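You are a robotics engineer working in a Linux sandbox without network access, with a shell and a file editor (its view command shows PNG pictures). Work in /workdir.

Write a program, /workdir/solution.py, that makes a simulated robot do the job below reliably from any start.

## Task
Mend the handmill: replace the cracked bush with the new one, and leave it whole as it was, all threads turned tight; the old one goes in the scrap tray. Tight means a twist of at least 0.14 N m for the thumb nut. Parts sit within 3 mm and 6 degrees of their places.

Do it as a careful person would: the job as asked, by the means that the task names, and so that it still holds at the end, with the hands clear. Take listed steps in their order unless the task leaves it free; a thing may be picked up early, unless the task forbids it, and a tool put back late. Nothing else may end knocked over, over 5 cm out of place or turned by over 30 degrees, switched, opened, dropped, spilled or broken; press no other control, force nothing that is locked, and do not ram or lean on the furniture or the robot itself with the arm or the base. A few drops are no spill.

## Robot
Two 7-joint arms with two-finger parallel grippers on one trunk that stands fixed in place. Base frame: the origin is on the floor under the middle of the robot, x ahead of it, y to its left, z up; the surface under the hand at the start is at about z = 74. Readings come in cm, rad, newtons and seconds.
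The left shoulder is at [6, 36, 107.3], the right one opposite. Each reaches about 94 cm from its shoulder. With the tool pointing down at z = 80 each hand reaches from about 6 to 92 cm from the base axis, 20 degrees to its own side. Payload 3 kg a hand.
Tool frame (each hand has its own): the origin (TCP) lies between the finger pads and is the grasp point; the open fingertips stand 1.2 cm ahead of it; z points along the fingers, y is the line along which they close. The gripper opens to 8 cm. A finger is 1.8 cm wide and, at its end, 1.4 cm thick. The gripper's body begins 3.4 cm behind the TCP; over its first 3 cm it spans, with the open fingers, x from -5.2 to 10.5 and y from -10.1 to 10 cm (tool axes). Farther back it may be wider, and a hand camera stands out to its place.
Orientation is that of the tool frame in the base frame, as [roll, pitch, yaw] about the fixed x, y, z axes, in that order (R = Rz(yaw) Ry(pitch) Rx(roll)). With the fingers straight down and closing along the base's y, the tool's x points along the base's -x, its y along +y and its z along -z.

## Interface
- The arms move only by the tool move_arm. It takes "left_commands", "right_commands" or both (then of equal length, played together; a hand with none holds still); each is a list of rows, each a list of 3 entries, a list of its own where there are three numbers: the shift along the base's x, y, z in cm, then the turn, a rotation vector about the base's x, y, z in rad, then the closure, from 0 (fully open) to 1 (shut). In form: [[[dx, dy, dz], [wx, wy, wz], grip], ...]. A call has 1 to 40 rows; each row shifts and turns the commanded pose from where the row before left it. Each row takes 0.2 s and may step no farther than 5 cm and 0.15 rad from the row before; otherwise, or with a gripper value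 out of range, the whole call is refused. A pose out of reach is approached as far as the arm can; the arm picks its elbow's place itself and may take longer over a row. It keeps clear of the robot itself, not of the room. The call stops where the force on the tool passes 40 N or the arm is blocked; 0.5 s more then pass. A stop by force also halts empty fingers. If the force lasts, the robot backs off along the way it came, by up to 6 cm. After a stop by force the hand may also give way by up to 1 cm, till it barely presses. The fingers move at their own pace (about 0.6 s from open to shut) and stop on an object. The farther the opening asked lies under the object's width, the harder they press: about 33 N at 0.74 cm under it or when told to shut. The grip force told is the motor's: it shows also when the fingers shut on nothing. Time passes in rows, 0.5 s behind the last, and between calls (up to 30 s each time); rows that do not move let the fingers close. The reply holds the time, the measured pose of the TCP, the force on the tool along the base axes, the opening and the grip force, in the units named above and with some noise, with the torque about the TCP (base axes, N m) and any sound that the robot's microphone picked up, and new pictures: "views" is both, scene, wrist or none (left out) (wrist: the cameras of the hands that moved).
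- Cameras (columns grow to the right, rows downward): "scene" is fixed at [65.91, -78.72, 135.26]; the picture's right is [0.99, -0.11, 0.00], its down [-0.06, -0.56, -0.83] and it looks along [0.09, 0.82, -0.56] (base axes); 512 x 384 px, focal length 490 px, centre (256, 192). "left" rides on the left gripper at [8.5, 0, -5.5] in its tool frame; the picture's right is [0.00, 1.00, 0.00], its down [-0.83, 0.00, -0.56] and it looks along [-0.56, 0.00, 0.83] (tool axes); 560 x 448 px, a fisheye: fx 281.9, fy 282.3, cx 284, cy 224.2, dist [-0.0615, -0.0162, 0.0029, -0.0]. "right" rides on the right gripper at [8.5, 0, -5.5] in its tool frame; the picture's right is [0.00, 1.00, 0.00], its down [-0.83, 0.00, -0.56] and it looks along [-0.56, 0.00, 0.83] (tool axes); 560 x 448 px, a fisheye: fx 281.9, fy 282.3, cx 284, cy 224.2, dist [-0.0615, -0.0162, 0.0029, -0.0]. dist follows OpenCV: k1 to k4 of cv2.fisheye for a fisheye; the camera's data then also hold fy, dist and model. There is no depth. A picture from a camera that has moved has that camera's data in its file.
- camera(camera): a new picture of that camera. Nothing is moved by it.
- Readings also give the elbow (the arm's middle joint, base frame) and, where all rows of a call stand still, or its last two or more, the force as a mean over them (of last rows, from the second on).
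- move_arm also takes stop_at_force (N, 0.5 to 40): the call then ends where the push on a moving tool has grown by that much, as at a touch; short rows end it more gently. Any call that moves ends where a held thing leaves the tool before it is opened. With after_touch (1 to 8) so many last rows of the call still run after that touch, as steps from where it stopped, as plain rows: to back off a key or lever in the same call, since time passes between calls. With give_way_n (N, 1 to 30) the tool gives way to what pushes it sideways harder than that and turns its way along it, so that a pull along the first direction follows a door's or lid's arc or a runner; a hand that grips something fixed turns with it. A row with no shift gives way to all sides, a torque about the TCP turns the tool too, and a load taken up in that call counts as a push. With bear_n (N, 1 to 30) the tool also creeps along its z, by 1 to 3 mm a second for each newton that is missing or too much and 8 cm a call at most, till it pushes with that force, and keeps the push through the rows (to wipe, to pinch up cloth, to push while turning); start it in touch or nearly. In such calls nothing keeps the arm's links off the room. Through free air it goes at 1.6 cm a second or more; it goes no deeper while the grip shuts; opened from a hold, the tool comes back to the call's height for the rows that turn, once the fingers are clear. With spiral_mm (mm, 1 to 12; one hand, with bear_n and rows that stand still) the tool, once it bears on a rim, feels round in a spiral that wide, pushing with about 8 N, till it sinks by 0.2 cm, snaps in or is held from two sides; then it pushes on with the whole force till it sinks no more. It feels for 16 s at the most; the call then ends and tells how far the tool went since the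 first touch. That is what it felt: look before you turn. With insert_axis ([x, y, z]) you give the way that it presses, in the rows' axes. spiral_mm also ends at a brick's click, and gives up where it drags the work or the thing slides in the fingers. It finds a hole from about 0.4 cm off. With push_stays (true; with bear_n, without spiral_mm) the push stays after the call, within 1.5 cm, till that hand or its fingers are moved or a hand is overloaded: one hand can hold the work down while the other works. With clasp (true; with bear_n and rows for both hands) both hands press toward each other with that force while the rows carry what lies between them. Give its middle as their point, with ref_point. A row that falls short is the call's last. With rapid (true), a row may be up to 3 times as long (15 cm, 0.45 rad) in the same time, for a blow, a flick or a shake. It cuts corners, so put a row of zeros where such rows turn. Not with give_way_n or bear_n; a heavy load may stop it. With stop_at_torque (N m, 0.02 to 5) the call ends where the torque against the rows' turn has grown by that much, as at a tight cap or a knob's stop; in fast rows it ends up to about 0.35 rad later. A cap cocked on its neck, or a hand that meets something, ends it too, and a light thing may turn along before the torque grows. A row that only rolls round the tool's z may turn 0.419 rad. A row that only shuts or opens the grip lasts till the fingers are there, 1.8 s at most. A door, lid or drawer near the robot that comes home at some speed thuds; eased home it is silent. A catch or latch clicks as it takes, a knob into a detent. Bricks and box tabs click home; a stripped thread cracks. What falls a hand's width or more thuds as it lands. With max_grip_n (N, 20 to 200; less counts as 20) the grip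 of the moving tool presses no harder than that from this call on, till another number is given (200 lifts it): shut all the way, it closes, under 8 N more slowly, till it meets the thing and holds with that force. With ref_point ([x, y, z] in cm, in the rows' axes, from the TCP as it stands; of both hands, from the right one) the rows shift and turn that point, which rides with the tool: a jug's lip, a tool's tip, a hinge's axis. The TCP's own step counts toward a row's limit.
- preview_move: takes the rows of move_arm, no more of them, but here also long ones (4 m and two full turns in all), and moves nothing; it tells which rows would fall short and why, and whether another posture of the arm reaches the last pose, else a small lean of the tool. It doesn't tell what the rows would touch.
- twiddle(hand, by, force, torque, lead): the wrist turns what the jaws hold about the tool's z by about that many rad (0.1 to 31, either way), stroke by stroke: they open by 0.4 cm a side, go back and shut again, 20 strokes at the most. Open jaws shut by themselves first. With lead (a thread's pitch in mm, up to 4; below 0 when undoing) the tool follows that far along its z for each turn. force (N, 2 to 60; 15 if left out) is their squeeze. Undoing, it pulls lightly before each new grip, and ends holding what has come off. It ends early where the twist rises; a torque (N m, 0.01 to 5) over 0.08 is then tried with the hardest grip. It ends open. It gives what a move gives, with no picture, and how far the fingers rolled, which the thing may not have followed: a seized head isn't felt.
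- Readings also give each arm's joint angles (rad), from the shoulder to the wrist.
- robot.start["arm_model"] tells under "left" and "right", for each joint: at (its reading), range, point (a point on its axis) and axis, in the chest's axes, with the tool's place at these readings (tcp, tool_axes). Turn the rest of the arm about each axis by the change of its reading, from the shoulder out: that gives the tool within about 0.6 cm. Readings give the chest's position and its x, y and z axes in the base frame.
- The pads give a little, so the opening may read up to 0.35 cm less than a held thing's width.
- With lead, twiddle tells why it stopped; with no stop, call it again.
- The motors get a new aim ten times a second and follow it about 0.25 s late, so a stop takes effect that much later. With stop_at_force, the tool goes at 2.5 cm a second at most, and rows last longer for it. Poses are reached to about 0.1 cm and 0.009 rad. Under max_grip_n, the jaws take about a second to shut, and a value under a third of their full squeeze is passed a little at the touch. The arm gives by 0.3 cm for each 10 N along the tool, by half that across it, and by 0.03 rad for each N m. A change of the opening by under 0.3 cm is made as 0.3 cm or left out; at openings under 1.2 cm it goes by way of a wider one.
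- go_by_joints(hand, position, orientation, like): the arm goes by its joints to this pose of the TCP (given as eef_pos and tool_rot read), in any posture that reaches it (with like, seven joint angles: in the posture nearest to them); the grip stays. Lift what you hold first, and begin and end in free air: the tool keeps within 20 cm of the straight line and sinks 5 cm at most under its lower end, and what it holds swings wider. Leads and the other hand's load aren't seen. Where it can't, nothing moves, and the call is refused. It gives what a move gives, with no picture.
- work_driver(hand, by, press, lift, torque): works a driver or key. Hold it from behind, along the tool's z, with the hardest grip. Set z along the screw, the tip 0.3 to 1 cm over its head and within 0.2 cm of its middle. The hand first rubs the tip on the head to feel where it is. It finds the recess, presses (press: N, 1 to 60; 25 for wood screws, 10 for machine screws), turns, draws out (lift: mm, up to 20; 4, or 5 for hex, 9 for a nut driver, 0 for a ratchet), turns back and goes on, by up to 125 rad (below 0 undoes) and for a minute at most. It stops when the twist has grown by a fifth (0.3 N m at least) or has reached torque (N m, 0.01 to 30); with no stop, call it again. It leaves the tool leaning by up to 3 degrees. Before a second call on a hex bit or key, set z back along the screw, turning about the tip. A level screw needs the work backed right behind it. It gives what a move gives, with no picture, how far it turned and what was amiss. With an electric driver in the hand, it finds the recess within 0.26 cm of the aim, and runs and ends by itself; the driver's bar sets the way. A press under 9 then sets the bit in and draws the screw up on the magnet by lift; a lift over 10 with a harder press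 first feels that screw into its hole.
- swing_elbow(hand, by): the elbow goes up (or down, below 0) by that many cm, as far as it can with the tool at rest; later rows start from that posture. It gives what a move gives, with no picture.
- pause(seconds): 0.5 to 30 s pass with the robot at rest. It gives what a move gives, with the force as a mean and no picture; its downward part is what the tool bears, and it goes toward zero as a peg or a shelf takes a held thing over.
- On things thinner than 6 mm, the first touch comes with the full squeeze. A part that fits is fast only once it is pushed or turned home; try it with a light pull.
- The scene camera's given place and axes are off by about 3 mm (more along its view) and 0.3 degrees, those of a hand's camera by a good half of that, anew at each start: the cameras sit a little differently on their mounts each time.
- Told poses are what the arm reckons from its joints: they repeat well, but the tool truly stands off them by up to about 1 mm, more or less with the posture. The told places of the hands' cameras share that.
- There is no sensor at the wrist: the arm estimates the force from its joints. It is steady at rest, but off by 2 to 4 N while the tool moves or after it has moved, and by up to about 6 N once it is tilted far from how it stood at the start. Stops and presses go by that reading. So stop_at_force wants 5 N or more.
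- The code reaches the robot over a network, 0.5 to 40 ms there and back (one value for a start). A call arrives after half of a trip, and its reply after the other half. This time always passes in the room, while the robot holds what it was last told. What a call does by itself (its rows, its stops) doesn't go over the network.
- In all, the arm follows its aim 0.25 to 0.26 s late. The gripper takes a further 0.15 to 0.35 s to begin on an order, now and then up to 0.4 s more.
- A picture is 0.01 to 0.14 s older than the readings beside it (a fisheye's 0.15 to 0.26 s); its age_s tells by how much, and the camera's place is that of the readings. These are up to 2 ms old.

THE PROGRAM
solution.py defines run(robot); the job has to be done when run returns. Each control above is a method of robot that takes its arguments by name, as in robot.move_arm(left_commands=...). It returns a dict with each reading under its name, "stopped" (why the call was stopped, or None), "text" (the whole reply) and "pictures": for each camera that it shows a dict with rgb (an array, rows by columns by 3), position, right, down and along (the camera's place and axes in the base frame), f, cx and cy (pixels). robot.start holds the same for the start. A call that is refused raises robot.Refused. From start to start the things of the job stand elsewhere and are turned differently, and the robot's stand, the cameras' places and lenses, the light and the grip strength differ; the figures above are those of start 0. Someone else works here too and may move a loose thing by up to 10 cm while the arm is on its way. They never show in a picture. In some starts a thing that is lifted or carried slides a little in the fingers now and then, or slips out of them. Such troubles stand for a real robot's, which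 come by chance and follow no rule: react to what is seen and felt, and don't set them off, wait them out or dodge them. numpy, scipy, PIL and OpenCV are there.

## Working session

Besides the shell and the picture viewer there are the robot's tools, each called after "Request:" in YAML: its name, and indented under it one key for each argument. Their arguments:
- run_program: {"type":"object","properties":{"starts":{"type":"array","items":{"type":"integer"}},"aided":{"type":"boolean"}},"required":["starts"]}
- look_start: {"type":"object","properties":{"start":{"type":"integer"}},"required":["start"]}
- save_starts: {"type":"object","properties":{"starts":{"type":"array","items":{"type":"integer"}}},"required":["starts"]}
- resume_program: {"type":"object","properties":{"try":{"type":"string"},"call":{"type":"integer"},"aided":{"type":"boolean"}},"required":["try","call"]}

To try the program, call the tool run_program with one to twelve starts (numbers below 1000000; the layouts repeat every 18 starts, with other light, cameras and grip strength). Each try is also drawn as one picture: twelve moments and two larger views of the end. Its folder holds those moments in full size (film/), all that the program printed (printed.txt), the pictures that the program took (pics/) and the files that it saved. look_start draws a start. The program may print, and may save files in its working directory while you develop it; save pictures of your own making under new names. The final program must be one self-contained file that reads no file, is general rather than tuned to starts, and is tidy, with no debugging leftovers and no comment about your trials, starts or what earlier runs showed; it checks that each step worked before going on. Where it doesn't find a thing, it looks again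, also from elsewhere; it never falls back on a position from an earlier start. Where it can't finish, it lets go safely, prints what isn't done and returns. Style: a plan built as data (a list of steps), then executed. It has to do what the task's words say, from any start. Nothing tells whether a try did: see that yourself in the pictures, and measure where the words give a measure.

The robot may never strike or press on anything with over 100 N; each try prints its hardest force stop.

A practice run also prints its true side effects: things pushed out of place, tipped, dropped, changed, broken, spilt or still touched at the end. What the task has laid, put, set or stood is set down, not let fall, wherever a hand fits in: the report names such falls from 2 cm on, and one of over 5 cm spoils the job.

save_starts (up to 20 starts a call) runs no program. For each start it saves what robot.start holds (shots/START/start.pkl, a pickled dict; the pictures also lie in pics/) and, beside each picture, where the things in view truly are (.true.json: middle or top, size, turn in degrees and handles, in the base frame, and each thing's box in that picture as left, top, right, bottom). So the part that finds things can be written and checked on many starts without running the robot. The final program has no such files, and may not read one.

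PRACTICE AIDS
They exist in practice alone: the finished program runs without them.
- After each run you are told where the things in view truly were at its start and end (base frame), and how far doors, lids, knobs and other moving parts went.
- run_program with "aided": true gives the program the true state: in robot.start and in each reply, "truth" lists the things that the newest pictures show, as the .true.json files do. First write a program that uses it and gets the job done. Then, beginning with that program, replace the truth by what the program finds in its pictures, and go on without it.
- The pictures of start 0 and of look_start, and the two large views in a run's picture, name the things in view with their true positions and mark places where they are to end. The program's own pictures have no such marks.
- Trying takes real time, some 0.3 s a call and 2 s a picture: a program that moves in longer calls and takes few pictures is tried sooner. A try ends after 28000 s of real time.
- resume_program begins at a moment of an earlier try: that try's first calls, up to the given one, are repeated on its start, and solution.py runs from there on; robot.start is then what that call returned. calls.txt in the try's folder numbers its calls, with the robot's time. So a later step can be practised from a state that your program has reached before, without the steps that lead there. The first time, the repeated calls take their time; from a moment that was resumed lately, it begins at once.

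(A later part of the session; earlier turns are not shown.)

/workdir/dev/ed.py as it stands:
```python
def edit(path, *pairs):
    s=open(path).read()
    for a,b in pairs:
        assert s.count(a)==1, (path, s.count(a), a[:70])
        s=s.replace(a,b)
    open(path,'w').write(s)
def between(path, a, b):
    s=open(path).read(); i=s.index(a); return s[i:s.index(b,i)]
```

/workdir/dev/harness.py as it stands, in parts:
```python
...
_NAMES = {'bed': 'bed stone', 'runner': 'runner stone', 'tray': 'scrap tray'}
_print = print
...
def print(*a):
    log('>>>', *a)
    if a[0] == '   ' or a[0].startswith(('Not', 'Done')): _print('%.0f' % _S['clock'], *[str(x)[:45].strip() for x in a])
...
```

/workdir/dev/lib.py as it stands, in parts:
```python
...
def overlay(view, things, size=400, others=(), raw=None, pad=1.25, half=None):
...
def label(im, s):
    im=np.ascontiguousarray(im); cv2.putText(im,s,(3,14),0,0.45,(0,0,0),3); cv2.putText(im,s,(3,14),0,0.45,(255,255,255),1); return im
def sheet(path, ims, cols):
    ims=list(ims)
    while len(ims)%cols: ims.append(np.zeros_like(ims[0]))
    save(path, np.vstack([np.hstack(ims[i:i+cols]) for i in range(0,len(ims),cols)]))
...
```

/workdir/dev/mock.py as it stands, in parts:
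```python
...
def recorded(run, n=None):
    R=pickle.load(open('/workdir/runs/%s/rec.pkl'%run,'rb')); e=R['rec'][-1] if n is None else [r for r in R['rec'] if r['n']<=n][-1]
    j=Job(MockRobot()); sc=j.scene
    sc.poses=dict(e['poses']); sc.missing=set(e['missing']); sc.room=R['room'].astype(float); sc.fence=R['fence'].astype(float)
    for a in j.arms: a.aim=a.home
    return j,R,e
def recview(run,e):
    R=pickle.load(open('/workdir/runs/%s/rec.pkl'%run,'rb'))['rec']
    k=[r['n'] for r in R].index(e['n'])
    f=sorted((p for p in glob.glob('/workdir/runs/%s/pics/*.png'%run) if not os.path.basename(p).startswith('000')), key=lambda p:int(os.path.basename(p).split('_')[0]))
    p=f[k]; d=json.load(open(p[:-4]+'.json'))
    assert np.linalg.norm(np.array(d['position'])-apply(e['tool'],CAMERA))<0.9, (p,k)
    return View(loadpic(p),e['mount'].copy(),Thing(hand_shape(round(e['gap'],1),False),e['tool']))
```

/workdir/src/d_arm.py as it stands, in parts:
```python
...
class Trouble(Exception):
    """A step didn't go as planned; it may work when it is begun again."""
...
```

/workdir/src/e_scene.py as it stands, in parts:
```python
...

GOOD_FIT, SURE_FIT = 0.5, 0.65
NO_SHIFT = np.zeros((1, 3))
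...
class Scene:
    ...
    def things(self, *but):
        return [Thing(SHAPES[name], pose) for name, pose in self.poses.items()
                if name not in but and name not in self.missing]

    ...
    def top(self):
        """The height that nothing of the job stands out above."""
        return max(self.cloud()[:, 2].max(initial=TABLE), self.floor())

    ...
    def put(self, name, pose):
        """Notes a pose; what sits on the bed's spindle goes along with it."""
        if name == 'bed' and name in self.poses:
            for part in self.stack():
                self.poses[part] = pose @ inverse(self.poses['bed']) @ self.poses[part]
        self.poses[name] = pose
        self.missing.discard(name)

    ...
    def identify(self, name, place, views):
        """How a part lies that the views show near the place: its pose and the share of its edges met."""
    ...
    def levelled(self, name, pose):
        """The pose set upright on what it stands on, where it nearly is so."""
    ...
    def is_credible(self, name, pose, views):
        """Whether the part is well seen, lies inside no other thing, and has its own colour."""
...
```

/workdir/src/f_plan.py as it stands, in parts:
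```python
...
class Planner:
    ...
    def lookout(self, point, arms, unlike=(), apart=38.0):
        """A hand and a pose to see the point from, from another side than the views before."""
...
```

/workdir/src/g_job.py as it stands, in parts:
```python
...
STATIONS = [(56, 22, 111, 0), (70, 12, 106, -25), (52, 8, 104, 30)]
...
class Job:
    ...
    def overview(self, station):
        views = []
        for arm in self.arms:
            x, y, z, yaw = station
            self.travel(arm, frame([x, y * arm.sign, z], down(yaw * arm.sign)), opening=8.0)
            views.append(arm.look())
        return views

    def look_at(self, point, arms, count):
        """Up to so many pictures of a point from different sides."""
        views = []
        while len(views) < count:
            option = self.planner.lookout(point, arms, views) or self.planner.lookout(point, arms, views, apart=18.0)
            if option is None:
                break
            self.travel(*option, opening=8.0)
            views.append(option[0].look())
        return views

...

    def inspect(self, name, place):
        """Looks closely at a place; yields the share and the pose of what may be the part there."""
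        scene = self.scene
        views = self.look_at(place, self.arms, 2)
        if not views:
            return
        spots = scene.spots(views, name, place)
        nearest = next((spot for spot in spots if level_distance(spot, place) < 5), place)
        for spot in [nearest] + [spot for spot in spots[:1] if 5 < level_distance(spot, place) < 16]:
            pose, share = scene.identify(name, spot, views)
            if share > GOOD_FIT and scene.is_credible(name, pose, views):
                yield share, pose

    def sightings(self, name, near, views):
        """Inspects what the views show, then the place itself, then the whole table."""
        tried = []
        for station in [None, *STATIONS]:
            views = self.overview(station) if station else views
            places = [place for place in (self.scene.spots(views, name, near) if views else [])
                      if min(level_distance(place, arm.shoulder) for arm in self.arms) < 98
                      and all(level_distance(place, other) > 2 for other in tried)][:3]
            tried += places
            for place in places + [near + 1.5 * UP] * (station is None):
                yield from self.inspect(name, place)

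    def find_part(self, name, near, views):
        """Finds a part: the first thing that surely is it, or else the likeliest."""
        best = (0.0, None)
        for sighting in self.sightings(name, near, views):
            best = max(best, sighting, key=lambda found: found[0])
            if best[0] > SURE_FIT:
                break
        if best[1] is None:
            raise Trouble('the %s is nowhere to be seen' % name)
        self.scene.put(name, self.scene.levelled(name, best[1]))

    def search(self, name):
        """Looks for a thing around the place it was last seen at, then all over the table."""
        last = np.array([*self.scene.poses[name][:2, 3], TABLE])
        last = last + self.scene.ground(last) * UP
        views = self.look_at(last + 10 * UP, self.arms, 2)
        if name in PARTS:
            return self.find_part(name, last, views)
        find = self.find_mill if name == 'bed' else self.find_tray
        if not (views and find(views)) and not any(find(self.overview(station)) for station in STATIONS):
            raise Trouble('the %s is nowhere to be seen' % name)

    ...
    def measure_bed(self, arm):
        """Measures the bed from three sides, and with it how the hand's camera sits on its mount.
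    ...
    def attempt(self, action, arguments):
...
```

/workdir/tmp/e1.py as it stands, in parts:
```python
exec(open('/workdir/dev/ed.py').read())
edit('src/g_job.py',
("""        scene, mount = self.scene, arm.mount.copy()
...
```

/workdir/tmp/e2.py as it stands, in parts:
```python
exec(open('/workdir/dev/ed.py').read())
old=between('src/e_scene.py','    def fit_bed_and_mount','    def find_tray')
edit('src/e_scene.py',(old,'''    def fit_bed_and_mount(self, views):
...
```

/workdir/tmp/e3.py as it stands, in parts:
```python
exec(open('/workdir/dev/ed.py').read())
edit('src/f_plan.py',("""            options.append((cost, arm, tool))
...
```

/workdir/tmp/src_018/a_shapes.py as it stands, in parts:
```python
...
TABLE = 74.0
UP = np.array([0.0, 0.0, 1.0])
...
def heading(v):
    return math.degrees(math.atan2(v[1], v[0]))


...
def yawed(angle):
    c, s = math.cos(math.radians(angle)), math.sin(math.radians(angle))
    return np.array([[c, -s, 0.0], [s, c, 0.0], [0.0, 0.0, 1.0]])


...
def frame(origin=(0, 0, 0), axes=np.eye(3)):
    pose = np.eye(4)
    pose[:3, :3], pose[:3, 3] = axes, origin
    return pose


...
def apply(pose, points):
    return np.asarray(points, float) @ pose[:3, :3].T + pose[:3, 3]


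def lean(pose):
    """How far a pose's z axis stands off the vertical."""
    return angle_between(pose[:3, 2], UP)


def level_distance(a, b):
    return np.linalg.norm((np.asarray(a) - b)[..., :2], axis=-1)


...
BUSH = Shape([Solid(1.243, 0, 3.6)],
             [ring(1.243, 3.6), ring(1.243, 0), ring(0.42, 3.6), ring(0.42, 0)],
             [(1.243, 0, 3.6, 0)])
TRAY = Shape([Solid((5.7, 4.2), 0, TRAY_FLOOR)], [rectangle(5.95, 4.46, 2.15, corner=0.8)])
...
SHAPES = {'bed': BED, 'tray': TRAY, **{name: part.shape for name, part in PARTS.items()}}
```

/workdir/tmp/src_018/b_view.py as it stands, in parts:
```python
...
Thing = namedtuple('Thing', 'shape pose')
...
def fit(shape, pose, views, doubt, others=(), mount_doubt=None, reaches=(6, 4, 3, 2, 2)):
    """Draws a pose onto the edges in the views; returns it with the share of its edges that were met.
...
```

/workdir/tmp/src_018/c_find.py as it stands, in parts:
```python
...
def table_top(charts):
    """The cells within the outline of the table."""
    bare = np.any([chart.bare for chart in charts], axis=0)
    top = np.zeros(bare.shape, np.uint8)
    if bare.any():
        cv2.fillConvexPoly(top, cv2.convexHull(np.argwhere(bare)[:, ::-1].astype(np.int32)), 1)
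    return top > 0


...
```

```bash
cd /workdir && grep -v "     mv" runs/018_start201/log.txt | sed -n 1,75p | cut -c1-200; grep -v "     mv" runs/018_start202/log.txt | grep -B3 -A3 "#132 measure bed" | cut -c1-200;  grep -v "     mv" runs/018_start118/log.txt | sed -n 10,50p | cut -c1-200
```

```text
   0.0 #0 >>> find the mill, the tray and the new bush
   0.0 #0 route right to [ 40. -44. 108.] yaw 0 slant 0 top 108.0 q [ 0.1  -0.01  0.04] 
   2.8 #1 route left to [ 56.  22. 111.] yaw 0 slant 0 top 111.0 q [ 0.15 -0.16  0.12] 
   5.3 #3 route left to [ 40.  44. 108.] yaw 0 slant 0 top 111.0 q [ 0.15 -0.11  0.12] 
   8.0 #4 route right to [ 56. -22. 111.] yaw 0 slant 0 top 111.0 q [-0.07 -0.64 -0.15] 
  11.7 #6 find_bed  
  11.7 #6 find_tray  
  11.7 #6 find_bed  
  11.7 #6 route right to [76.72 -8.19 98.09] yaw 21 slant 15 camdown top 111.0 q [ 0.12 -0.12  0.15] 
  18.9 #8 route right to [ 79.15 -10.12  98.09] yaw 81 slant 15 camdown top 98.1 q [0.22 0.62 0.2 ] 
  23.1 #10 route right to [76.54 -6.59 98.09] yaw 171 slant 15 top 98.1 q [-0.02  0.82  0.48] 
  28.1 #12 measure_bed right [ 0.12 -0.01 -0.03  0.    0.08  0.04] 3 views  
  28.1 #12 turn_runner q0.78  
  28.1 #12 spots new bush [[79.0, -29.0, 76.0]] (1.6s)
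  28.1 #12 route right to [ 79.  -29.   83.5] yaw 5 slant 0 top 98.1 q [0.02 0.73 0.55] 
  38.5 #14 route right to [ 79.  -29.   83.5] yaw -85 slant 0 top 93.3 q [0.01 0.86 0.11] 
  44.7 #16 spots new bush [[80.0, -29.0, 76.0], [84.0, -16.0, 76.0]] (1.7s)
  44.7 #16 identify new bush at [ 79.5 -29.   75.5] q0.64  
  44.7 #16 route right to [ 40. -44. 108.] yaw 0 slant 0 top 108.0 q [ 0.2   0.87 -0.14] 
  52.4 #17 route left to [ 56.  22. 111.] yaw 0 slant 0 top 111.0 q [-0.05 -0.64 -0.16] 
  56.1 #19 route left to [ 40.  44. 108.] yaw 0 slant 0 top 111.0 q [ 0.14 -0.11  0.13] 
  58.9 #20 route right to [ 56. -22. 111.] yaw 0 slant 0 top 111.0 q [ 0.06 -0.66 -0.26] 
  62.5 #22 spots new bush [[79.0, -29.0, 76.0]] (1.6s)
  62.5 #22 route right to [ 40. -44. 108.] yaw 0 slant 0 top 111.0 q [ 0.27 -0.11  0.  ] 
  66.9 #23 route left to [ 70.  12. 106.] yaw -25 slant 0 top 108.0 q [-0.06 -0.64 -0.15] 
  71.4 #25 route left to [ 40.  44. 108.] yaw 0 slant 0 top 108.0 q [0.26 0.43 0.12] 
  75.0 #26 route right to [ 70. -12. 106.] yaw 25 slant 0 top 108.0 q [ 0.04 -0.66 -0.24] 
  79.5 #28 spots new bush [[80.0, -29.0, 76.0], [90.0, 10.0, 76.0], [84.0, -12.0, 80.0]] (1.3s)
  79.5 #28 route right to [ 40. -44. 108.] yaw 0 slant 0 top 108.0 q [0.35 0.43 0.02] 
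  84.3 #29 route left to [86.53 11.41 87.09] yaw -17 slant 15 camdown top 108.0 q [-0.05 -0.64 -0.16] 
  90.1 #31 route left to [86.53 11.41 87.09] yaw 163 slant 15 top 93.4 q [0.27 1.12 0.05] (1.2s)
  99.0 #33 spots new bush [[89.0, -4.0, 76.0], [90.0, 11.0, 76.0], [89.0, 18.0, 76.0]] (1.5s)
  99.0 #33 identify new bush at [90.  11.  75.5] q0.22  (1.5s)
  99.0 #33 identify new bush at [89.  -3.5 75.5] q0.39  (4.7s)
  99.0 #33 route left to [ 40.  44. 108.] yaw 0 slant 0 top 108.0 q [0.06 1.19 0.5 ] 
 113.7 #34 route right to [ 83.53 -14.52  87.43] yaw 77 slant 15 camdown top 108.0 q [ 0.05 -0.66 -0.25] 
 119.3 #36 route right to [ 81.03 -13.4   91.29] yaw 17 slant 15 camdown top 93.6 q [0.22 1.03 0.02] 
 123.8 #38 spots new bush [[80.0, -29.0, 76.0], [89.0, -12.0, 76.0], [102.0, -24.0, 76.0], [80.0, -20.0, 76.0]] (1.3s)
 123.8 #38 identify new bush at [ 84.  -12.5  79.7] q0.51  (5.5s)
 123.8 #38 is_credible NO 
 123.8 #38 route right to [ 40. -44. 108.] yaw 0 slant 0 top 108.0 q [ 0.51  0.81 -0.29] 
 134.8 #39 route left to [ 52.   8. 104.] yaw 30 slant 0 top 108.0 q [-0.4  -0.64  0.15] 
 139.1 #41 route left to [ 40.  44. 108.] yaw 0 slant 0 top 108.0 q [-0.33  0.01  0.87] 
 142.5 #42 route right to [ 52.  -8. 104.] yaw -30 slant 0 top 108.0 q [ 0.34 -0.73 -0.5 ] 
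 146.8 #44 spots new bush [[80.0, -29.0, 76.0], [89.0, 17.0, 76.0], [86.0, 10.0, 76.0]] (1.4s)
 146.8 #44 route right to [ 40. -44. 108.] yaw 0 slant 0 top 108.0 q [ 0.61  0.   -0.06] 
 151.5 #45 route left to [86.98 17.46 83.63] yaw -13 slant 15 camdown top 108.0 q [-0.41 -0.64  0.17] 
 157.5 #47 route left to [87.02 16.39 83.63] yaw -163 slant 15 top 93.4 q [0.05 1.14 0.3 ] 
 165.9 #49 spots new bush [[85.0, 22.0, 76.0], [88.0, -4.0, 76.0], [85.0, 2.0, 76.0], [88.0, 12.0, 76.0]] (1.4s)
 165.9 #49 identify new bush at [89.  17.  75.9] q0.33  
 165.9 #49 identify new bush at [85.  22.  75.9] q0.43  
 165.9 #49 route left to [84.13 11.05 83.23] yaw -48 slant 15 camdown top 93.4 q [0.   1.25 0.55] 
 176.4 #51 route left to [81.19  8.62 91.92] yaw 12 slant 15 camdown top 93.6 q [0.02 1.15 0.46] 
 181.3 #53 spots new bush [[86.0, 10.0, 76.0], [88.0, -1.0, 76.0], [126.0, -30.0, 76.0], [80.0, 14.0, 76.0], [90.0, 21.0, 76.0]] (1.3s)
 181.3 #53 identify new bush at [86.   9.5 75.5] q0.31  
 181.3 #53 >>> unscrew the thumb nut
 181.3 #53 route left to [ 40.  44. 108.] yaw 0 slant 0 top 108.0 q [0.25 0.87 0.18] 
 188.1 #55 choose ('right', '[80.05 -6.65 86.25] yaw 113 slant 0') 
 188.1 #55 route right to [80.05 -6.65 92.9 ] yaw 113 slant 0 top 108.0 q [ 0.34 -0.73 -0.51] 
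 194.9 #58 measure bed q0.81  
 194.9 #58 measure runner q0.78  
 329.9 #78 >>> lay the thumb nut aside
 329.9 #78 put_down thumb nut table [ 58. -11.  74.] lean 0
 329.9 #78 route right to [ 58.03 -10.93  78.55] yaw 26 slant 0 top 92.0 q [ 0.42  1.11 -0.09] 
 335.7 #80 measure_load thumb nut q0.74 inhand [-0.02  0.04  1.58]  
 343.4 #86 measure thumb nut q0.89  
 343.4 #86 >>> lift off the runner
 343.4 #87 choose ('right', '[78.35 -2.74 87.2 ] yaw 23 slant 0 cost 0') 
 343.4 #87 route right to [78.35 -2.74 93.7 ] yaw 23 slant 0 top 93.7 q [ 0.9   0.54 -0.44] 
 349.8 #90 measure tray q1.00  
 349.8 #90 measure bed q0.72  
 349.8 #90 measure runner q0.80  
 357.2 #95 put_down runner table [59.99 10.99 74.02] lean 0
 357.2 #95 route right to [57.31 14.23 86.16] yaw 41 slant 0 top 95.5 q [ 0.61  1.11 -0.39] 
 362.1 #97 measure_load runner q0.74 inhand [ 0.01 -4.21  8.19]  
 346.3 #127 route left to [ 40.  44. 108.] yaw 0 slant 0 top 108.0 q [0.39 1.12 0.18] 
 353.1 #129 choose ('right', '[ 58.08 -16.97  75.55] yaw 23 slant 0 cost 0') (2.1s)
 353.1 #129 route right to [ 58.08 -16.97  92.9 ] yaw 23 slant 0 top 108.0 q [-0.03 -0.64 -0.18] 
 358.2 #132 measure bed q0.47  
 360.8 #134 measure thumb nut q0.86  
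 367.3 #139 put_down thumb nut spindle [75.21 -1.46 84.7 ] lean 0
 367.3 #139 route right to [75.26 -1.43 89.2 ] yaw 27 slant 0 top 89.2 q [0.29 0.6  0.05] 
  19.1 #8 route right to [67.53 -0.4  98.5 ] yaw 150 slant 0 top 98.5 q [0.33 0.59 0.25] 
  24.6 #10 route right to [65.98  2.29 98.09] yaw -60 slant 15 camdown top 98.5 q [0.09 0.66 0.58] 
  32.8 #12 measure_bed right [-0.05 -0.06  0.17  0.02  0.    0.01] 3 views  
  32.8 #12 turn_runner q0.79  
  32.8 #12 spots new bush [[87.0, 6.0, 76.0], [80.0, 74.0, 76.0], [52.0, 74.0, 76.0], [92.0, 74.0, 76.0], [72.0, 11.0, 76.0], [74.0, -8.0, 76.0]] (1.2s)
  32.8 #12 route right to [ 40. -44. 108.] yaw 0 slant 0 top 108.0 q [ 0.72  0.61 -0.12] 
  38.8 #13 route left to [85.05  7.21 83.23] yaw -20 slant 15 camdown top 108.0 q [-0.05 -0.64 -0.16] 
  45.0 #15 route left to [85.05  7.21 83.23] yaw 160 slant 15 top 93.0 q [0.31 1.19 0.07] (1.9s)
  55.0 #17 spots new bush [[87.0, 7.0, 76.0], [78.0, -2.0, 76.0], [129.0, -20.0, 76.0], [78.0, 3.0, 76.0], [78.0, 14.0, 76.0]] (1.3s)
  55.0 #17 identify new bush at [87.   7.  75.5] q0.60  
  55.0 #17 route left to [78.16 73.54 83.23] yaw 27 slant 15 camdown top 93.0 q [0.11 1.26 0.5 ] 
  67.1 #19 route left to [78.89 72.75 83.23] yaw -123 slant 15 top 93.0 q [-0.38  1.04 -0.15] 
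  75.0 #21 spots new bush [[78.0, 58.0, 76.0], [68.0, 74.0, 76.0], [65.0, 65.0, 76.0], [53.0, 74.0, 76.0], [96.0, 45.0, 76.0], [106.0, 64.0, 76.0], [95.0, 72.0, 76.0], [122.0, 40.0, 76.0]] (1.2s)
  75.0 #21 identify new bush at [80.  74.5 75.5] q0.42  
  75.0 #21 route left to [51.5 74.5 83.5] yaw 40 slant 0 top 93.3 q [-0.55  1.08  0.17] 
  84.5 #23 route left to [51.5 74.5 83.5] yaw -50 slant 0 top 93.3 q [-0.49  0.51 -0.21] 
  90.3 #25 spots new bush [[48.0, 60.0, 76.0], [46.0, 57.0, 76.0], [60.0, 42.0, 76.0], [104.0, 58.0, 76.0], [70.0, 69.0, 76.0], [99.0, 65.0, 76.0], [44.0, 66.0, 76.0], [83.0, 58.0, 76.0]] (1.5s)
  90.3 #25 identify new bush at [51.5 74.5 75.5] q0.25  
  90.3 #25 identify new bush at [48.  60.5 75.5] q0.35  
  90.3 #25 route left to [ 56.  22. 111.] yaw 0 slant 0 top 111.0 q [-0.66  0.5  -0.04] 
  99.0 #27 route left to [ 40.  44. 108.] yaw 0 slant 0 top 111.0 q [-0.15 -0.12  0.41] 
 101.7 #28 route right to [ 56. -22. 111.] yaw 0 slant 0 top 111.0 q [ 0.33 -0.72 -0.5 ] 
 105.4 #30 spots new bush [[87.0, 6.0, 76.0], [80.0, 74.0, 76.0], [52.0, 74.0, 76.0], [92.0, 74.0, 76.0], [72.0, 11.0, 76.0], [74.0, -8.0, 76.0], [77.0, 20.0, 76.0]] (1.3s)
 105.4 #30 route right to [ 40. -44. 108.] yaw 0 slant 0 top 111.0 q [ 0.6  -0.12 -0.32] 
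 109.4 #31 route left to [86.51 71.58 85.89] yaw 24 slant 30 camdown top 108.0 q [-0.34 -0.64  0.1 ] 
 115.0 #33 route left to [86.51 71.58 85.89] yaw -156 slant 30 top 93.6 q [-0.4   1.2  -0.03] 
 123.6 #35 spots new bush [[114.0, 72.0, 76.0], [78.0, 74.0, 76.0], [84.0, 61.0, 76.0], [124.0, 38.0, 76.0], [130.0, 54.0, 76.0]] (1.4s)
 123.6 #35 identify new bush at [92.  74.  75.5] q0.50  
 123.6 #35 route left to [71.5 11.  87.5] yaw -51 slant 0 top 93.6 q [-0.61  1.25  0.38] 
 132.2 #37 route left to [72.24 12.93 83.23] yaw -111 slant 15 camdown top 93.5 q [0.16 0.71 0.25] 
 137.4 #39 spots new bush [[87.0, 8.0, 76.0], [70.0, 24.0, 76.0], [77.0, 19.0, 76.0], [76.0, 4.0, 76.0], [72.0, 9.0, 76.0], [76.0, 28.0, 76.0]] (1.3s)
 137.4 #39 identify new bush at [71.5  9.  75.5] q0.33  (3.3s)
 137.4 #39 identify new bush at [87.   8.  75.5] q0.76  
 137.4 #39 >>> unscrew the thumb nut
 137.4 #39 route left to [ 40.  44. 108.] yaw 0 slant 0 top 108.0 q [-0.13  0.86  0.51] 
 148.1 #41 choose ('right', '[67.76 -0.39 86.25] yaw 32 slant 0') 
 148.1 #41 route right to [67.76 -0.39 92.9 ] yaw 32 slant 0 top 108.0 q [ 0.34 -0.73 -0.51] 
 154.2 #44 measure tray q1.00  
 154.2 #44 measure new bush q0.84  
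 154.2 #44 measure bed q0.81  
 154.2 #44 measure runner q0.80  
```

```bash
cd /workdir && cat > tmp/c4.py <<'E'
exec(open('/workdir/dev/mock.py').read())
import re
ims=[]
for run,n,place in [('018_start201',16,[79.5,-29,75.5]),('018_start118',17,[87,7,75.5]),('018_start118',39,[87,8,75.5]),('018_start118',35,[92,74,75.5])]:
    j,R,e=recorded(run,n); sc=j.scene
    es=[e for e in R['rec'] if e['n']<=n][-2:]; views=[recview(run,e) for e in es]
    pose,q=sc.identify('new bush',np.array(place,float),views)
    print(run,n,pose[:3,3],'lean %.1f'%lean(pose),'q %.2f'%q,[ '%.2f'%fit(BUSH,pose,[v],[0.3,0.3,0.3,0,0,0],sc.things('new bush'))[1] for v in views],[v.mount[:3] for v in views][0], sc.is_credible('new bush',pose,views))
    ims+=[label(overlay(v,[Thing(BUSH,pose)],350,pad=2),'%s %d'%(run,n)) for v in views]
sheet('tmp/c4.png',ims,4)
E
python3 tmp/c4.py
```

```text
018_start201 16 [ 79.91 -29.18  74.14] lean 1.3 q 0.64 ['0.73', '0.66'] [ 0.12 -0.01 -0.03] True
018_start118 17 [87.4   6.96 73.92] lean 1.9 q 0.60 ['0.68', '0.64'] [0. 0. 0.] True
018_start118 39 [87.52  7.15 74.  ] lean 0.9 q 0.76 ['0.77', '0.88'] [0. 0. 0.] True
018_start118 35 [94.32 75.67 74.99] lean 89.8 q 0.50 ['0.41', '0.62'] [0. 0. 0.] True
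```

View /workdir/tmp/c4.png

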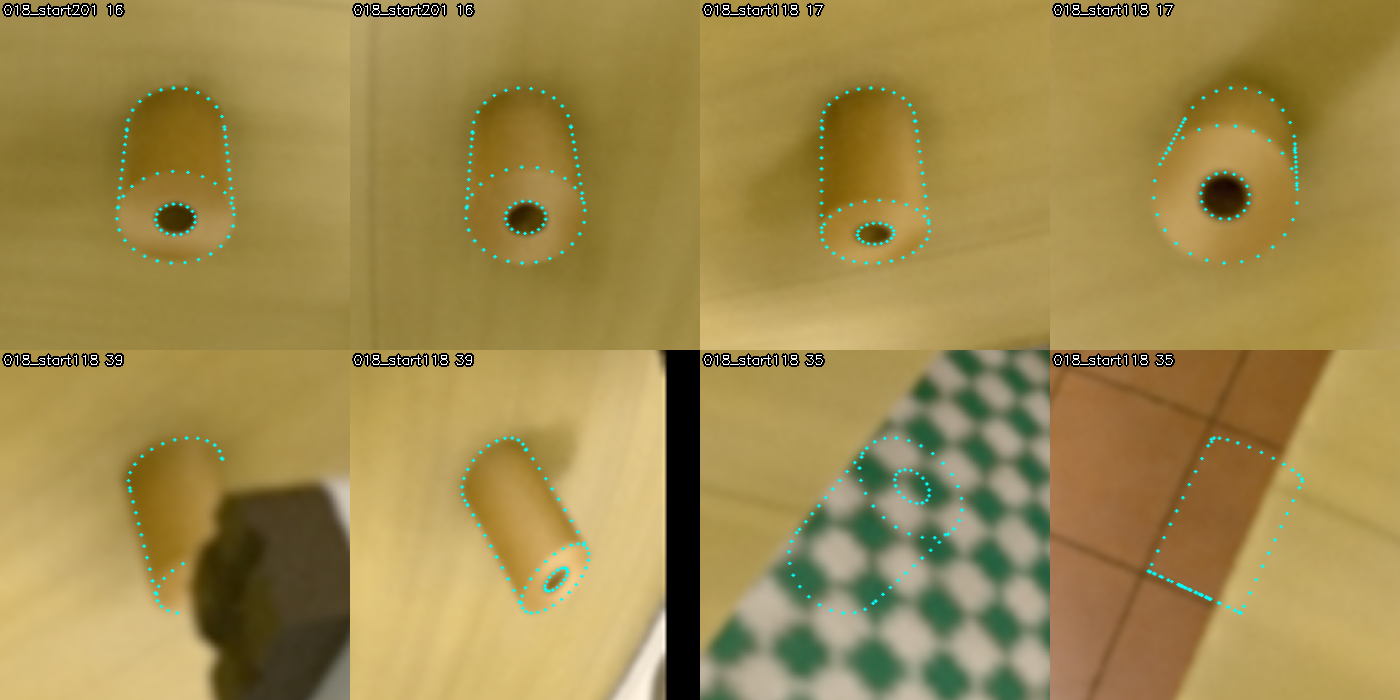

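```bash
cd /workdir && cat > tmp/e4.py <<'E'
exec(open('/workdir/dev/ed.py').read())
old=between('src/g_job.py','    def inspect(self','    def search(self')
edit('src/g_job.py',(old,'''    def inspect(self, name, place):
        """Looks closely at a place; yields the share and the pose of what may be the part there.

        A sighting that doesn't satisfy is looked at from further sides; if they agree, their shares add up.
        """
        scene = self.scene
        views = self.look_at(place, self.arms, 2)
        if not views:
            return
        spots = scene.spots(views, name, place)
        nearest = next((spot for spot in spots if level_distance(spot, place) < 5), place)
        for spot in [nearest] + [spot for spot in spots[:1] if 5 < level_distance(spot, place) < 16]:
            pose, share = scene.identify(name, spot, views)
            if share < FAIR_FIT or not scene.is_credible(name, pose, views):
                continue
            yield share, pose
            middle = apply(pose, SHAPES[name].middle)
            if further := self.look_at(middle, self.arms, 2, unlike=views):
                again, more = scene.identify(name, middle, further)
                if more > FAIR_FIT and np.linalg.norm(apply(again, SHAPES[name].middle) - middle) < 0.6:
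                    yield share + more, again if more > share else pose

    def sightings(self, name, near, views):
        """Inspects what the views show close by, then the place itself, then the table farther and farther."""
        tried = []
        for station, reach in zip([None, *STATIONS], (32, 45, 60, 90)):
            views = self.overview(station) if station else views
            places = [place for place in (self.scene.spots(views, name, near) if views else [])
                      if level_distance(place, near) < reach
                      and min(level_distance(place, arm.shoulder) for arm in self.arms) < 98
                      and all(level_distance(place, other) > 2 for other in tried)][:3]
            tried += places
            for place in places + [near + 1.5 * UP] * (station is None):
                yield from self.inspect(name, place)

    def find_part(self, name, near, views):
        """Finds a part: the first thing that surely is it, or else the likeliest."""
        best = (GOOD_FIT, None)
        for sighting in self.sightings(name, near, views):
            best = max(best, sighting, key=lambda found: found[0])
            if best[0] > SURE_FIT:
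                break
        if best[1] is None:
            raise Trouble('the %s is nowhere to be seen' % name)
        self.scene.put(name, self.scene.levelled(name, best[1]))

'''),
('''    def look_at(self, point, arms, count):
        """Up to so many pictures of a point from different sides."""
        views = []
        while len(views) < count:
            option = self.planner.lookout(point, arms, views) or self.planner.lookout(point, arms, views, apart=18.0)
''','''    def look_at(self, point, arms, count, unlike=()):
        """Up to so many pictures of a point from different sides."""
        views = []
        while len(views) < count:
            taken = [*unlike, *views]
            option = self.planner.lookout(point, arms, taken) or self.planner.lookout(point, arms, taken, apart=18.0)
'''))
edit('src/e_scene.py',('GOOD_FIT, SURE_FIT = 0.5, 0.65','FAIR_FIT, GOOD_FIT, SURE_FIT = 0.45, 0.5, 0.65'))
edit('src/c_find.py',('''    return top > 0
''','''    return np.pad(top[1:-1, 1:-1], 1) > 0
'''))
E
python3 tmp/e4.py; cat > dev/survey.py <<'E'


def scenario(robot):
    job = Job(robot)
    ok = job.attempt(Job.take_stock, ())
    sc = job.scene
    far = [a for a in job.arms if not a.calibrated]
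    for a in far: job.measure_bed(a)
    _print(ok, '%.0f' % _S['clock'], [a.calibrated for a in job.arms], ' '.join('%s %.2f' % (n[:4], np.linalg.norm(sc.poses[n][:2, 3] - _S['truth'][_NAMES.get(n, n)]['centre'][:2])) for n in ('bed', 'tray', 'new bush') if n in sc.poses))
E
./build.sh dev dev/survey.py
```

```text
1868 solution.py
```

Request:
run_program:
  starts: [207,201,300,301,302,303,304,305,306,307,308,309]
  aided: true

```text
start 207: the program ran to its end; ended at 73 s after 23 calls; force stops 0; side effects: none; picture: runs/019_start207/film.png
truly, at the start (base frame, cm): bed stone middle [75.6, -11.3, 79.6], turned -111.0 degrees; new bush middle [82.9, -28.3, 75.8], turned -155.0 degrees; runner stone middle [75.6, -11.3, 84.5], turned 39.0 degrees; thumb nut middle [75.6, -11.3, 84.9], turned -111.0 degrees; cracked bush middle [75.6, -11.3, 80.8], turned -111.0 degrees; scrap tray top [80.4, 16.6, 74.4], turned -85.0 degrees; scrap tray middle [80.4, 16.6, 75.1], turned -85.0 degrees
truly, at the end (base frame, cm): bed stone middle [75.6, -11.3, 79.6], turned -111.0 degrees; new bush middle [82.9, -28.3, 75.8], turned -155.0 degrees; runner stone middle [75.6, -11.3, 84.5], turned 39.0 degrees; thumb nut middle [75.6, -11.3, 84.9], turned -111.0 degrees; cracked bush middle [75.6, -11.3, 80.8], turned -111.0 degrees; scrap tray top [80.4, 16.6, 74.4], turned -85.0 degrees; leaflet middle [101.7, -15.3, 87.3], turned -97.0 degrees; scrap tray middle [80.4, 16.6, 75.1], turned -85.0 degrees
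True 73 [True, True] bed 0.07 tray 0.52 new  0.17

start 201: the program ran to its end; ended at 71 s after 23 calls; force stops 0; side effects: none; picture: runs/019_start201/film.png
truly, at the start (base frame, cm): bed stone middle [80.0, -6.7, 79.6], turned -37.0 degrees; new bush middle [79.9, -29.2, 75.8], turned 115.0 degrees; runner stone middle [80.0, -6.7, 84.5], turned 113.0 degrees; thumb nut middle [80.0, -6.7, 84.9], turned -37.0 degrees; cracked bush middle [80.0, -6.7, 80.8], turned -37.0 degrees; scrap tray top [86.1, 17.4, 74.4], turned -70.0 degrees
truly, at the end (base frame, cm): bed stone middle [80.0, -6.7, 79.6], turned -37.0 degrees; new bush middle [79.9, -29.2, 75.8], turned 115.0 degrees; runner stone middle [80.0, -6.7, 84.5], turned 113.0 degrees; thumb nut middle [80.0, -6.7, 84.9], turned -37.0 degrees; cracked bush middle [80.0, -6.7, 80.8], turned -37.0 degrees; scrap tray top [86.1, 17.4, 74.4], turned -70.0 degrees; scrap tray middle [86.1, 17.4, 75.1], turned -70.0 degrees; leaflet middle [115.6, -0.8, 87.3], turned -82.0 degrees
True 71 [True, True] bed 0.10 tray 0.69 new  0.07

start 300: the program ran to its end; ended at 101 s after 29 calls; force stops 0; side effects: none; picture: runs/019_start300/film.png
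truly, at the start (base frame, cm): bed stone middle [78.0, -6.5, 79.6], turned -117.0 degrees; new bush middle [58.9, -18.6, 75.8], turned 97.0 degrees; runner stone middle [78.0, -6.5, 84.5], turned 33.0 degrees; thumb nut middle [78.0, -6.5, 84.9], turned -117.0 degrees; cracked bush middle [78.0, -6.5, 80.8], turned -117.0 degrees; scrap tray top [87.7, 15.2, 74.4], turned -74.0 degrees
truly, at the end (base frame, cm): bed stone middle [78.0, -6.5, 79.6], turned -117.0 degrees; new bush middle [58.9, -18.6, 75.8], turned 97.0 degrees; runner stone middle [78.0, -6.5, 84.5], turned 33.0 degrees; thumb nut middle [78.0, -6.5, 84.9], turned -117.0 degrees; cracked bush middle [78.0, -6.5, 80.8], turned -117.0 degrees; scrap tray top [87.7, 15.2, 74.4], turned -74.0 degrees; scrap tray middle [87.7, 15.2, 75.1], turned -74.0 degrees; leaflet middle [114.8, -5.5, 87.3], turned -77.0 degrees
True 101 [True, True] bed 0.15 tray 1.56 new  0.09

start 301: the program ran to its end; ended at 72 s after 23 calls; force stops 0; side effects: none; picture: runs/019_start301/film.png
truly, at the start (base frame, cm): bed stone middle [72.3, -15.6, 79.6], turned -83.0 degrees; new bush middle [63.9, -35.0, 75.8], turned 105.0 degrees; runner stone middle [72.3, -15.6, 84.5], turned 67.0 degrees; thumb nut middle [72.3, -15.6, 84.9], turned -83.0 degrees; cracked bush middle [72.3, -15.6, 80.8], turned -83.0 degrees; scrap tray top [81.3, 6.8, 74.4], turned -103.0 degrees
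truly, at the end (base frame, cm): bed stone middle [72.3, -15.6, 79.6], turned -83.0 degrees; new bush middle [63.9, -35.0, 75.8], turned 105.0 degrees; runner stone middle [72.3, -15.6, 84.5], turned 67.0 degrees; thumb nut middle [72.3, -15.6, 84.9], turned -83.0 degrees; cracked bush middle [72.3, -15.6, 80.8], turned -83.0 degrees; scrap tray top [81.3, 6.8, 74.4], turned -103.0 degrees; scrap tray middle [81.3, 6.8, 75.1], turned -103.0 degrees
True 72 [True, True] bed 0.13 tray 0.38 new  0.01

start 302: the program ran to its end; ended at 82 s after 27 calls; force stops 0; side effects: none; picture: runs/019_start302/film.png
truly, at the start (base frame, cm): bed stone middle [75.9, -8.8, 79.6], turned -76.0 degrees; new bush middle [85.8, -30.1, 75.8], turned 127.0 degrees; runner stone middle [75.9, -8.8, 84.5], turned 74.0 degrees; thumb nut middle [75.9, -8.8, 84.9], turned -76.0 degrees; cracked bush middle [75.9, -8.8, 80.8], turned -76.0 degrees; scrap tray top [69.3, 19.9, 74.4], turned -106.0 degrees; scrap tray middle [69.3, 19.9, 75.1], turned -106.0 degrees
truly, at the end (base frame, cm): bed stone middle [75.9, -8.8, 79.6], turned -76.0 degrees; new bush middle [85.8, -30.1, 75.8], turned 127.0 degrees; runner stone middle [75.9, -8.8, 84.5], turned 74.0 degrees; thumb nut middle [75.9, -8.8, 84.9], turned -76.0 degrees; cracked bush middle [75.9, -8.8, 80.8], turned -76.0 degrees; scrap tray top [69.3, 19.9, 74.4], turned -106.0 degrees; scrap tray middle [69.3, 19.9, 75.1], turned -106.0 degrees; leaflet middle [110.4, -11.1, 87.3], turned -99.0 degrees
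True 82 [True, True] bed 0.12 tray 0.15 new  0.14

start 303: the program ran to its end; ended at 66 s after 23 calls; force stops 0; side effects: none; picture: runs/019_start303/film.png
truly, at the start (base frame, cm): bed stone middle [82.9, -12.2, 79.6], turned -123.0 degrees; new bush middle [60.0, -13.4, 75.8], turned 45.0 degrees; runner stone middle [82.9, -12.2, 84.5], turned 27.0 degrees; thumb nut middle [82.9, -12.2, 84.9], turned -123.0 degrees; cracked bush middle [82.9, -12.2, 80.8], turned -123.0 degrees; scrap tray top [71.8, 14.1, 74.4], turned -85.0 degrees; scrap tray middle [71.8, 14.1, 75.1], turned -85.0 degrees
truly, at the end (base frame, cm): bed stone middle [82.9, -12.2, 79.6], turned -123.0 degrees; new bush middle [60.0, -13.4, 75.8], turned 45.0 degrees; runner stone middle [82.9, -12.2, 84.5], turned 27.0 degrees; thumb nut middle [82.9, -12.2, 84.9], turned -123.0 degrees; cracked bush middle [82.9, -12.2, 80.8], turned -123.0 degrees; scrap tray top [71.8, 14.1, 74.4], turned -85.0 degrees; scrap tray middle [71.8, 14.1, 75.1], turned -85.0 degrees; leaflet middle [111.0, -8.6, 87.3], turned -89.0 degrees
True 66 [True, True] bed 0.18 tray 0.53 new  0.14

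start 304: the program ran to its end; ended at 73 s after 23 calls; force stops 0; side effects: none; picture: runs/019_start304/film.png
truly, at the start (base frame, cm): bed stone middle [76.4, -4.0, 79.6], turned -74.0 degrees; new bush middle [91.6, -25.6, 75.8], turned -179.0 degrees; runner stone middle [76.4, -4.0, 84.5], turned 76.0 degrees; thumb nut middle [76.4, -4.0, 84.9], turned -74.0 degrees; cracked bush middle [76.4, -4.0, 80.8], turned -74.0 degrees; scrap tray top [64.8, 16.1, 74.4], turned -127.0 degrees; scrap tray middle [64.8, 16.1, 75.1], turned -127.0 degrees
truly, at the end (base frame, cm): bed stone middle [76.4, -4.0, 79.6], turned -74.0 degrees; new bush middle [91.6, -25.6, 75.8], turned -179.0 degrees; runner stone middle [76.4, -4.0, 84.5], turned 76.0 degrees; thumb nut middle [76.4, -4.0, 84.9], turned -74.0 degrees; cracked bush middle [76.4, -4.0, 80.8], turned -74.0 degrees; scrap tray top [64.8, 16.1, 74.4], turned -127.0 degrees; scrap tray middle [64.8, 16.1, 75.1], turned -127.0 degrees; leaflet middle [115.7, -0.7, 87.3], turned -102.0 degrees
True 73 [True, True] bed 0.14 tray 0.04 new  0.01

start 305: the program ran to its end; ended at 71 s after 23 calls; force stops 0; side effects: none; picture: runs/019_start305/film.png
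truly, at the start (base frame, cm): bed stone middle [68.4, -20.6, 79.6], turned -84.0 degrees; new bush middle [57.4, -36.8, 75.8], turned -178.0 degrees; runner stone middle [68.4, -20.6, 84.5], turned 66.0 degrees; thumb nut middle [68.4, -20.6, 84.9], turned -84.0 degrees; cracked bush middle [68.4, -20.6, 80.8], turned -84.0 degrees; scrap tray top [77.5, 7.8, 74.4], turned -94.0 degrees
truly, at the end (base frame, cm): bed stone middle [68.4, -20.6, 79.6], turned -84.0 degrees; new bush middle [57.4, -36.8, 75.8], turned -178.0 degrees; runner stone middle [68.4, -20.6, 84.5], turned 66.0 degrees; thumb nut middle [68.4, -20.6, 84.9], turned -84.0 degrees; cracked bush middle [68.4, -20.6, 80.8], turned -84.0 degrees; scrap tray top [77.5, 7.8, 74.4], turned -94.0 degrees; leaflet middle [99.0, -20.0, 87.3], turned -97.0 degrees; scrap tray middle [77.5, 7.8, 75.1], turned -94.0 degrees
True 71 [True, True] bed 0.09 tray 0.33 new  0.11

start 306: the program ran to its end; ended at 72 s after 23 calls; force stops 0; side effects: none; picture: runs/019_start306/film.png
truly, at the start (base frame, cm): bed stone middle [78.9, -14.7, 79.6], turned -36.0 degrees; new bush middle [72.4, -31.6, 75.8], turned 96.0 degrees; runner stone middle [78.9, -14.7, 84.5], turned 114.0 degrees; thumb nut middle [78.9, -14.7, 84.9], turned -36.0 degrees; cracked bush middle [78.9, -14.7, 80.8], turned -36.0 degrees; scrap tray top [89.0, 16.6, 74.4], turned -59.0 degrees
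truly, at the end (base frame, cm): bed stone middle [78.9, -14.7, 79.6], turned -36.0 degrees; new bush middle [72.4, -31.6, 75.8], turned 96.0 degrees; runner stone middle [78.9, -14.7, 84.5], turned 114.0 degrees; thumb nut middle [78.9, -14.7, 84.9], turned -36.0 degrees; cracked bush middle [78.9, -14.7, 80.8], turned -36.0 degrees; scrap tray top [89.0, 16.6, 74.4], turned -59.0 degrees; leaflet middle [109.6, -8.6, 87.3], turned -84.0 degrees; scrap tray middle [89.0, 16.6, 75.1], turned -59.0 degrees
True 72 [True, True] bed 0.09 tray 0.45 new  0.06

start 307: the program ran to its end; ended at 73 s after 23 calls; force stops 0; side effects: none; picture: runs/019_start307/film.png
truly, at the start (base frame, cm): bed stone middle [81.0, -11.9, 79.6], turned -88.0 degrees; new bush middle [58.2, -12.3, 75.8], turned 137.0 degrees; runner stone middle [81.0, -11.9, 84.5], turned 62.0 degrees; thumb nut middle [81.0, -11.9, 84.9], turned -88.0 degrees; cracked bush middle [81.0, -11.9, 80.8], turned -88.0 degrees; scrap tray top [70.2, 7.0, 74.4], turned -92.0 degrees; scrap tray middle [70.2, 7.0, 75.1], turned -92.0 degrees
truly, at the end (base frame, cm): bed stone middle [81.0, -11.9, 79.6], turned -88.0 degrees; new bush middle [58.2, -12.3, 75.8], turned 137.0 degrees; runner stone middle [81.0, -11.9, 84.5], turned 62.0 degrees; thumb nut middle [81.0, -11.9, 84.9], turned -88.0 degrees; cracked bush middle [81.0, -11.9, 80.8], turned -88.0 degrees; scrap tray top [70.2, 7.0, 74.4], turned -92.0 degrees; scrap tray middle [70.2, 7.0, 75.1], turned -92.0 degrees; leaflet middle [106.6, -14.8, 87.3], turned -89.0 degrees
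True 73 [True, True] bed 0.09 tray 0.85 new  0.10

start 308: the program ran to its end; ended at 92 s after 27 calls; force stops 0; side effects: none; picture: runs/019_start308/film.png
truly, at the start (base frame, cm): bed stone middle [70.1, -18.6, 79.6], turned -118.0 degrees; new bush middle [88.5, -11.3, 75.8], turned -85.0 degrees; runner stone middle [70.1, -18.6, 84.5], turned 32.0 degrees; thumb nut middle [70.1, -18.6, 84.9], turned -118.0 degrees; cracked bush middle [70.1, -18.6, 80.8], turned -118.0 degrees; scrap tray top [67.6, 9.2, 74.4], turned -83.0 degrees; scrap tray middle [67.6, 9.2, 75.1], turned -83.0 degrees
truly, at the end (base frame, cm): bed stone middle [70.1, -18.6, 79.6], turned -118.0 degrees; new bush middle [93.5, -7.1, 75.8], turned -82.0 degrees; runner stone middle [70.1, -18.6, 84.5], turned 32.0 degrees; thumb nut middle [70.1, -18.6, 84.9], turned -118.0 degrees; cracked bush middle [70.1, -18.6, 80.8], turned -118.0 degrees; scrap tray top [67.6, 9.2, 74.4], turned -83.0 degrees; scrap tray middle [67.6, 9.2, 75.1], turned -83.0 degrees
True 92 [True, True] bed 0.05 tray 0.18 new  0.03

start 309: the program ran to its end; ended at 70 s after 23 calls; force stops 0; side effects: none; picture: runs/019_start309/film.png
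truly, at the start (base frame, cm): bed stone middle [80.0, -6.7, 79.6], turned -37.0 degrees; new bush middle [79.9, -29.2, 75.8], turned 115.0 degrees; runner stone middle [80.0, -6.7, 84.5], turned 113.0 degrees; thumb nut middle [80.0, -6.7, 84.9], turned -37.0 degrees; cracked bush middle [80.0, -6.7, 80.8], turned -37.0 degrees; scrap tray top [86.1, 17.4, 74.4], turned -70.0 degrees; scrap tray middle [86.1, 17.4, 75.1], turned -70.0 degrees
truly, at the end (base frame, cm): bed stone middle [80.0, -6.7, 79.6], turned -37.0 degrees; new bush middle [79.9, -29.2, 75.8], turned 115.0 degrees; runner stone middle [80.0, -6.7, 84.5], turned 113.0 degrees; thumb nut middle [80.0, -6.7, 84.9], turned -37.0 degrees; cracked bush middle [80.0, -6.7, 80.8], turned -37.0 degrees; scrap tray top [86.1, 17.4, 74.4], turned -70.0 degrees; scrap tray middle [86.1, 17.4, 75.1], turned -70.0 degrees; leaflet middle [115.6, -0.8, 87.3], turned -82.0 degrees
True 70 [True, True] bed 0.06 tray 1.14 new  0.10
```

```bash
cd /workdir && cat > tmp/c5.py <<'E'
exec(open('/workdir/dev/mock.py').read())
ims=[]
for run in ['019_start300','019_start309','019_start307']:
    j,R,e=recorded(run); sc=j.scene
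    views=[recview(run,e) for e in R['rec'][:2]]
    t=[e['truth']['scrap tray'] for e in R['rec'] if 'scrap tray' in e['truth']][0]
    T=frame([*t['centre'][:2],TABLE],yawed(t['yaw']))
    print(run,sc.poses['tray'][:3,3],heading(sc.poses['tray'][:3,0]),T[:3,3],t['yaw'],t['size'] if 'size' in t else '')
    ims+=[label(overlay(v,[Thing(TRAY,sc.poses['tray']),Thing(TRAY,T)],350,pad=1.6),run) for v in views]
sheet('tmp/c5.png',ims,2)
E
python3 tmp/c5.py; grep -h "identify" runs/019_start*/log.txt | cut -c1-150
```

```text
019_start300 [86.2  14.75 74.  ] -74.80124696066275 [87.7 15.2 74. ] -74.0 [12.0, 9.0, 2.2]
019_start309 [85.08 16.9  74.  ] -70.3364764190861 [86.1 17.4 74. ] -70.0 [12.0, 9.0, 2.2]
019_start307 [69.37  7.18 74.  ] 87.27372125392166 [70.2  7.  74. ] -92.0 [12.0, 9.0, 2.2]
  42.3 #16 identify new bush at [ 79.5 -29.   75.5] q0.72 est [ 79.87 -29.13  75.87] lean 0.2 yaw 0 | err [-0.03  0.07  0.07] tilt 0 yaw 115.0 
  45.5 #16 identify new bush at [ 83.  -28.   75.5] q0.76 est [ 82.84 -28.14  75.86] lean 0.2 yaw 0 | err [-0.06  0.16  0.06] tilt 0 yaw -155.0 
  54.8 #17 identify new bush at [92.  16.  75.5] q0.38 est [90.59 17.19 75.32] lean 89.8 yaw 106 | err [31.69 35.79 -0.48] tilt 0 yaw 97.0 
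  74.7 #22 identify new bush at [ 59.  -18.5  75.5] q0.83 est [ 58.96 -18.53  75.88] lean 0.2 yaw 0 | err [0.06 0.07 0.08] tilt 0 yaw 97.0 
  46.2 #16 identify new bush at [ 63.5 -35.   75.5] q0.73 est [ 63.92 -34.99  75.82] lean 0.2 yaw -0 | err [0.02 0.01 0.02] tilt 0 yaw 105.0 
  46.6 #16 identify new bush at [ 85.5 -30.   75.5] q0.64 est [ 85.89 -29.96  75.81] lean 0.9 yaw 0 | err [0.09 0.14 0.01] tilt 0 yaw 127.0 
  61.7 #20 identify new bush at [ 85.89 -29.96  75.81] q0.74 est [ 85.81 -30.02  75.94] lean 1.7 yaw -0 | err [0.01 0.08 0.14] tilt 0 yaw 127.0 
  40.6 #16 identify new bush at [ 60.  -13.   75.5] q0.75 est [ 60.07 -13.3   75.79] lean 0.9 yaw 0 | err [ 0.07  0.1  -0.01] tilt 0 yaw 45.0 
  49.3 #16 identify new bush at [ 91.  -26.   75.5] q0.77 est [ 91.6  -25.59  75.79] lean 0.4 yaw 0 | err [ 0.    0.01 -0.01] tilt 0 yaw -179.0 
  45.4 #16 identify new bush at [ 57.5 -37.   75.5] q0.80 est [ 57.46 -36.91  75.82] lean 0.4 yaw 0 | err [ 0.06 -0.11  0.02] tilt 0 yaw -178.0 
  45.9 #16 identify new bush at [ 72.  -31.5  75.5] q0.83 est [ 72.39 -31.65  75.82] lean 0.1 yaw 0 | err [-0.01 -0.05  0.02] tilt 0 yaw 96.0 
  46.1 #16 identify new bush at [ 58.  -12.   75.5] q0.74 est [ 58.2  -12.18  75.87] lean 0.5 yaw 0 | err [0.   0.12 0.07] tilt 0 yaw 137.0 
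  49.4 #16 identify new bush at [ 88.  -11.   75.5] q0.42 est [ 88.42 -11.18  75.79] lean 0.2 yaw 0 | err [-5.08 -4.08 -0.01] tilt 0 yaw -82.0 
  64.6 #20 identify new bush at [ 77.  -11.   75.5] q0.34 est [ 76.31 -12.57  75.31] lean 89.2 yaw 135 | err [-17.19  -5.47  -0.49] tilt 0 yaw -82.0 
  64.6 #20 identify new bush at [92.  -7.  75.5] q0.82 est [93.53 -7.07 75.69] lean 1.3 yaw -0 | err [ 0.03  0.03 -0.11] tilt 0 yaw -82.0 
  41.6 #16 identify new bush at [ 79.5 -29.   75.5] q0.73 est [ 79.83 -29.13  75.76] lean 0.3 yaw -0 | err [-0.07  0.07 -0.04] tilt 0 yaw 115.0 
```

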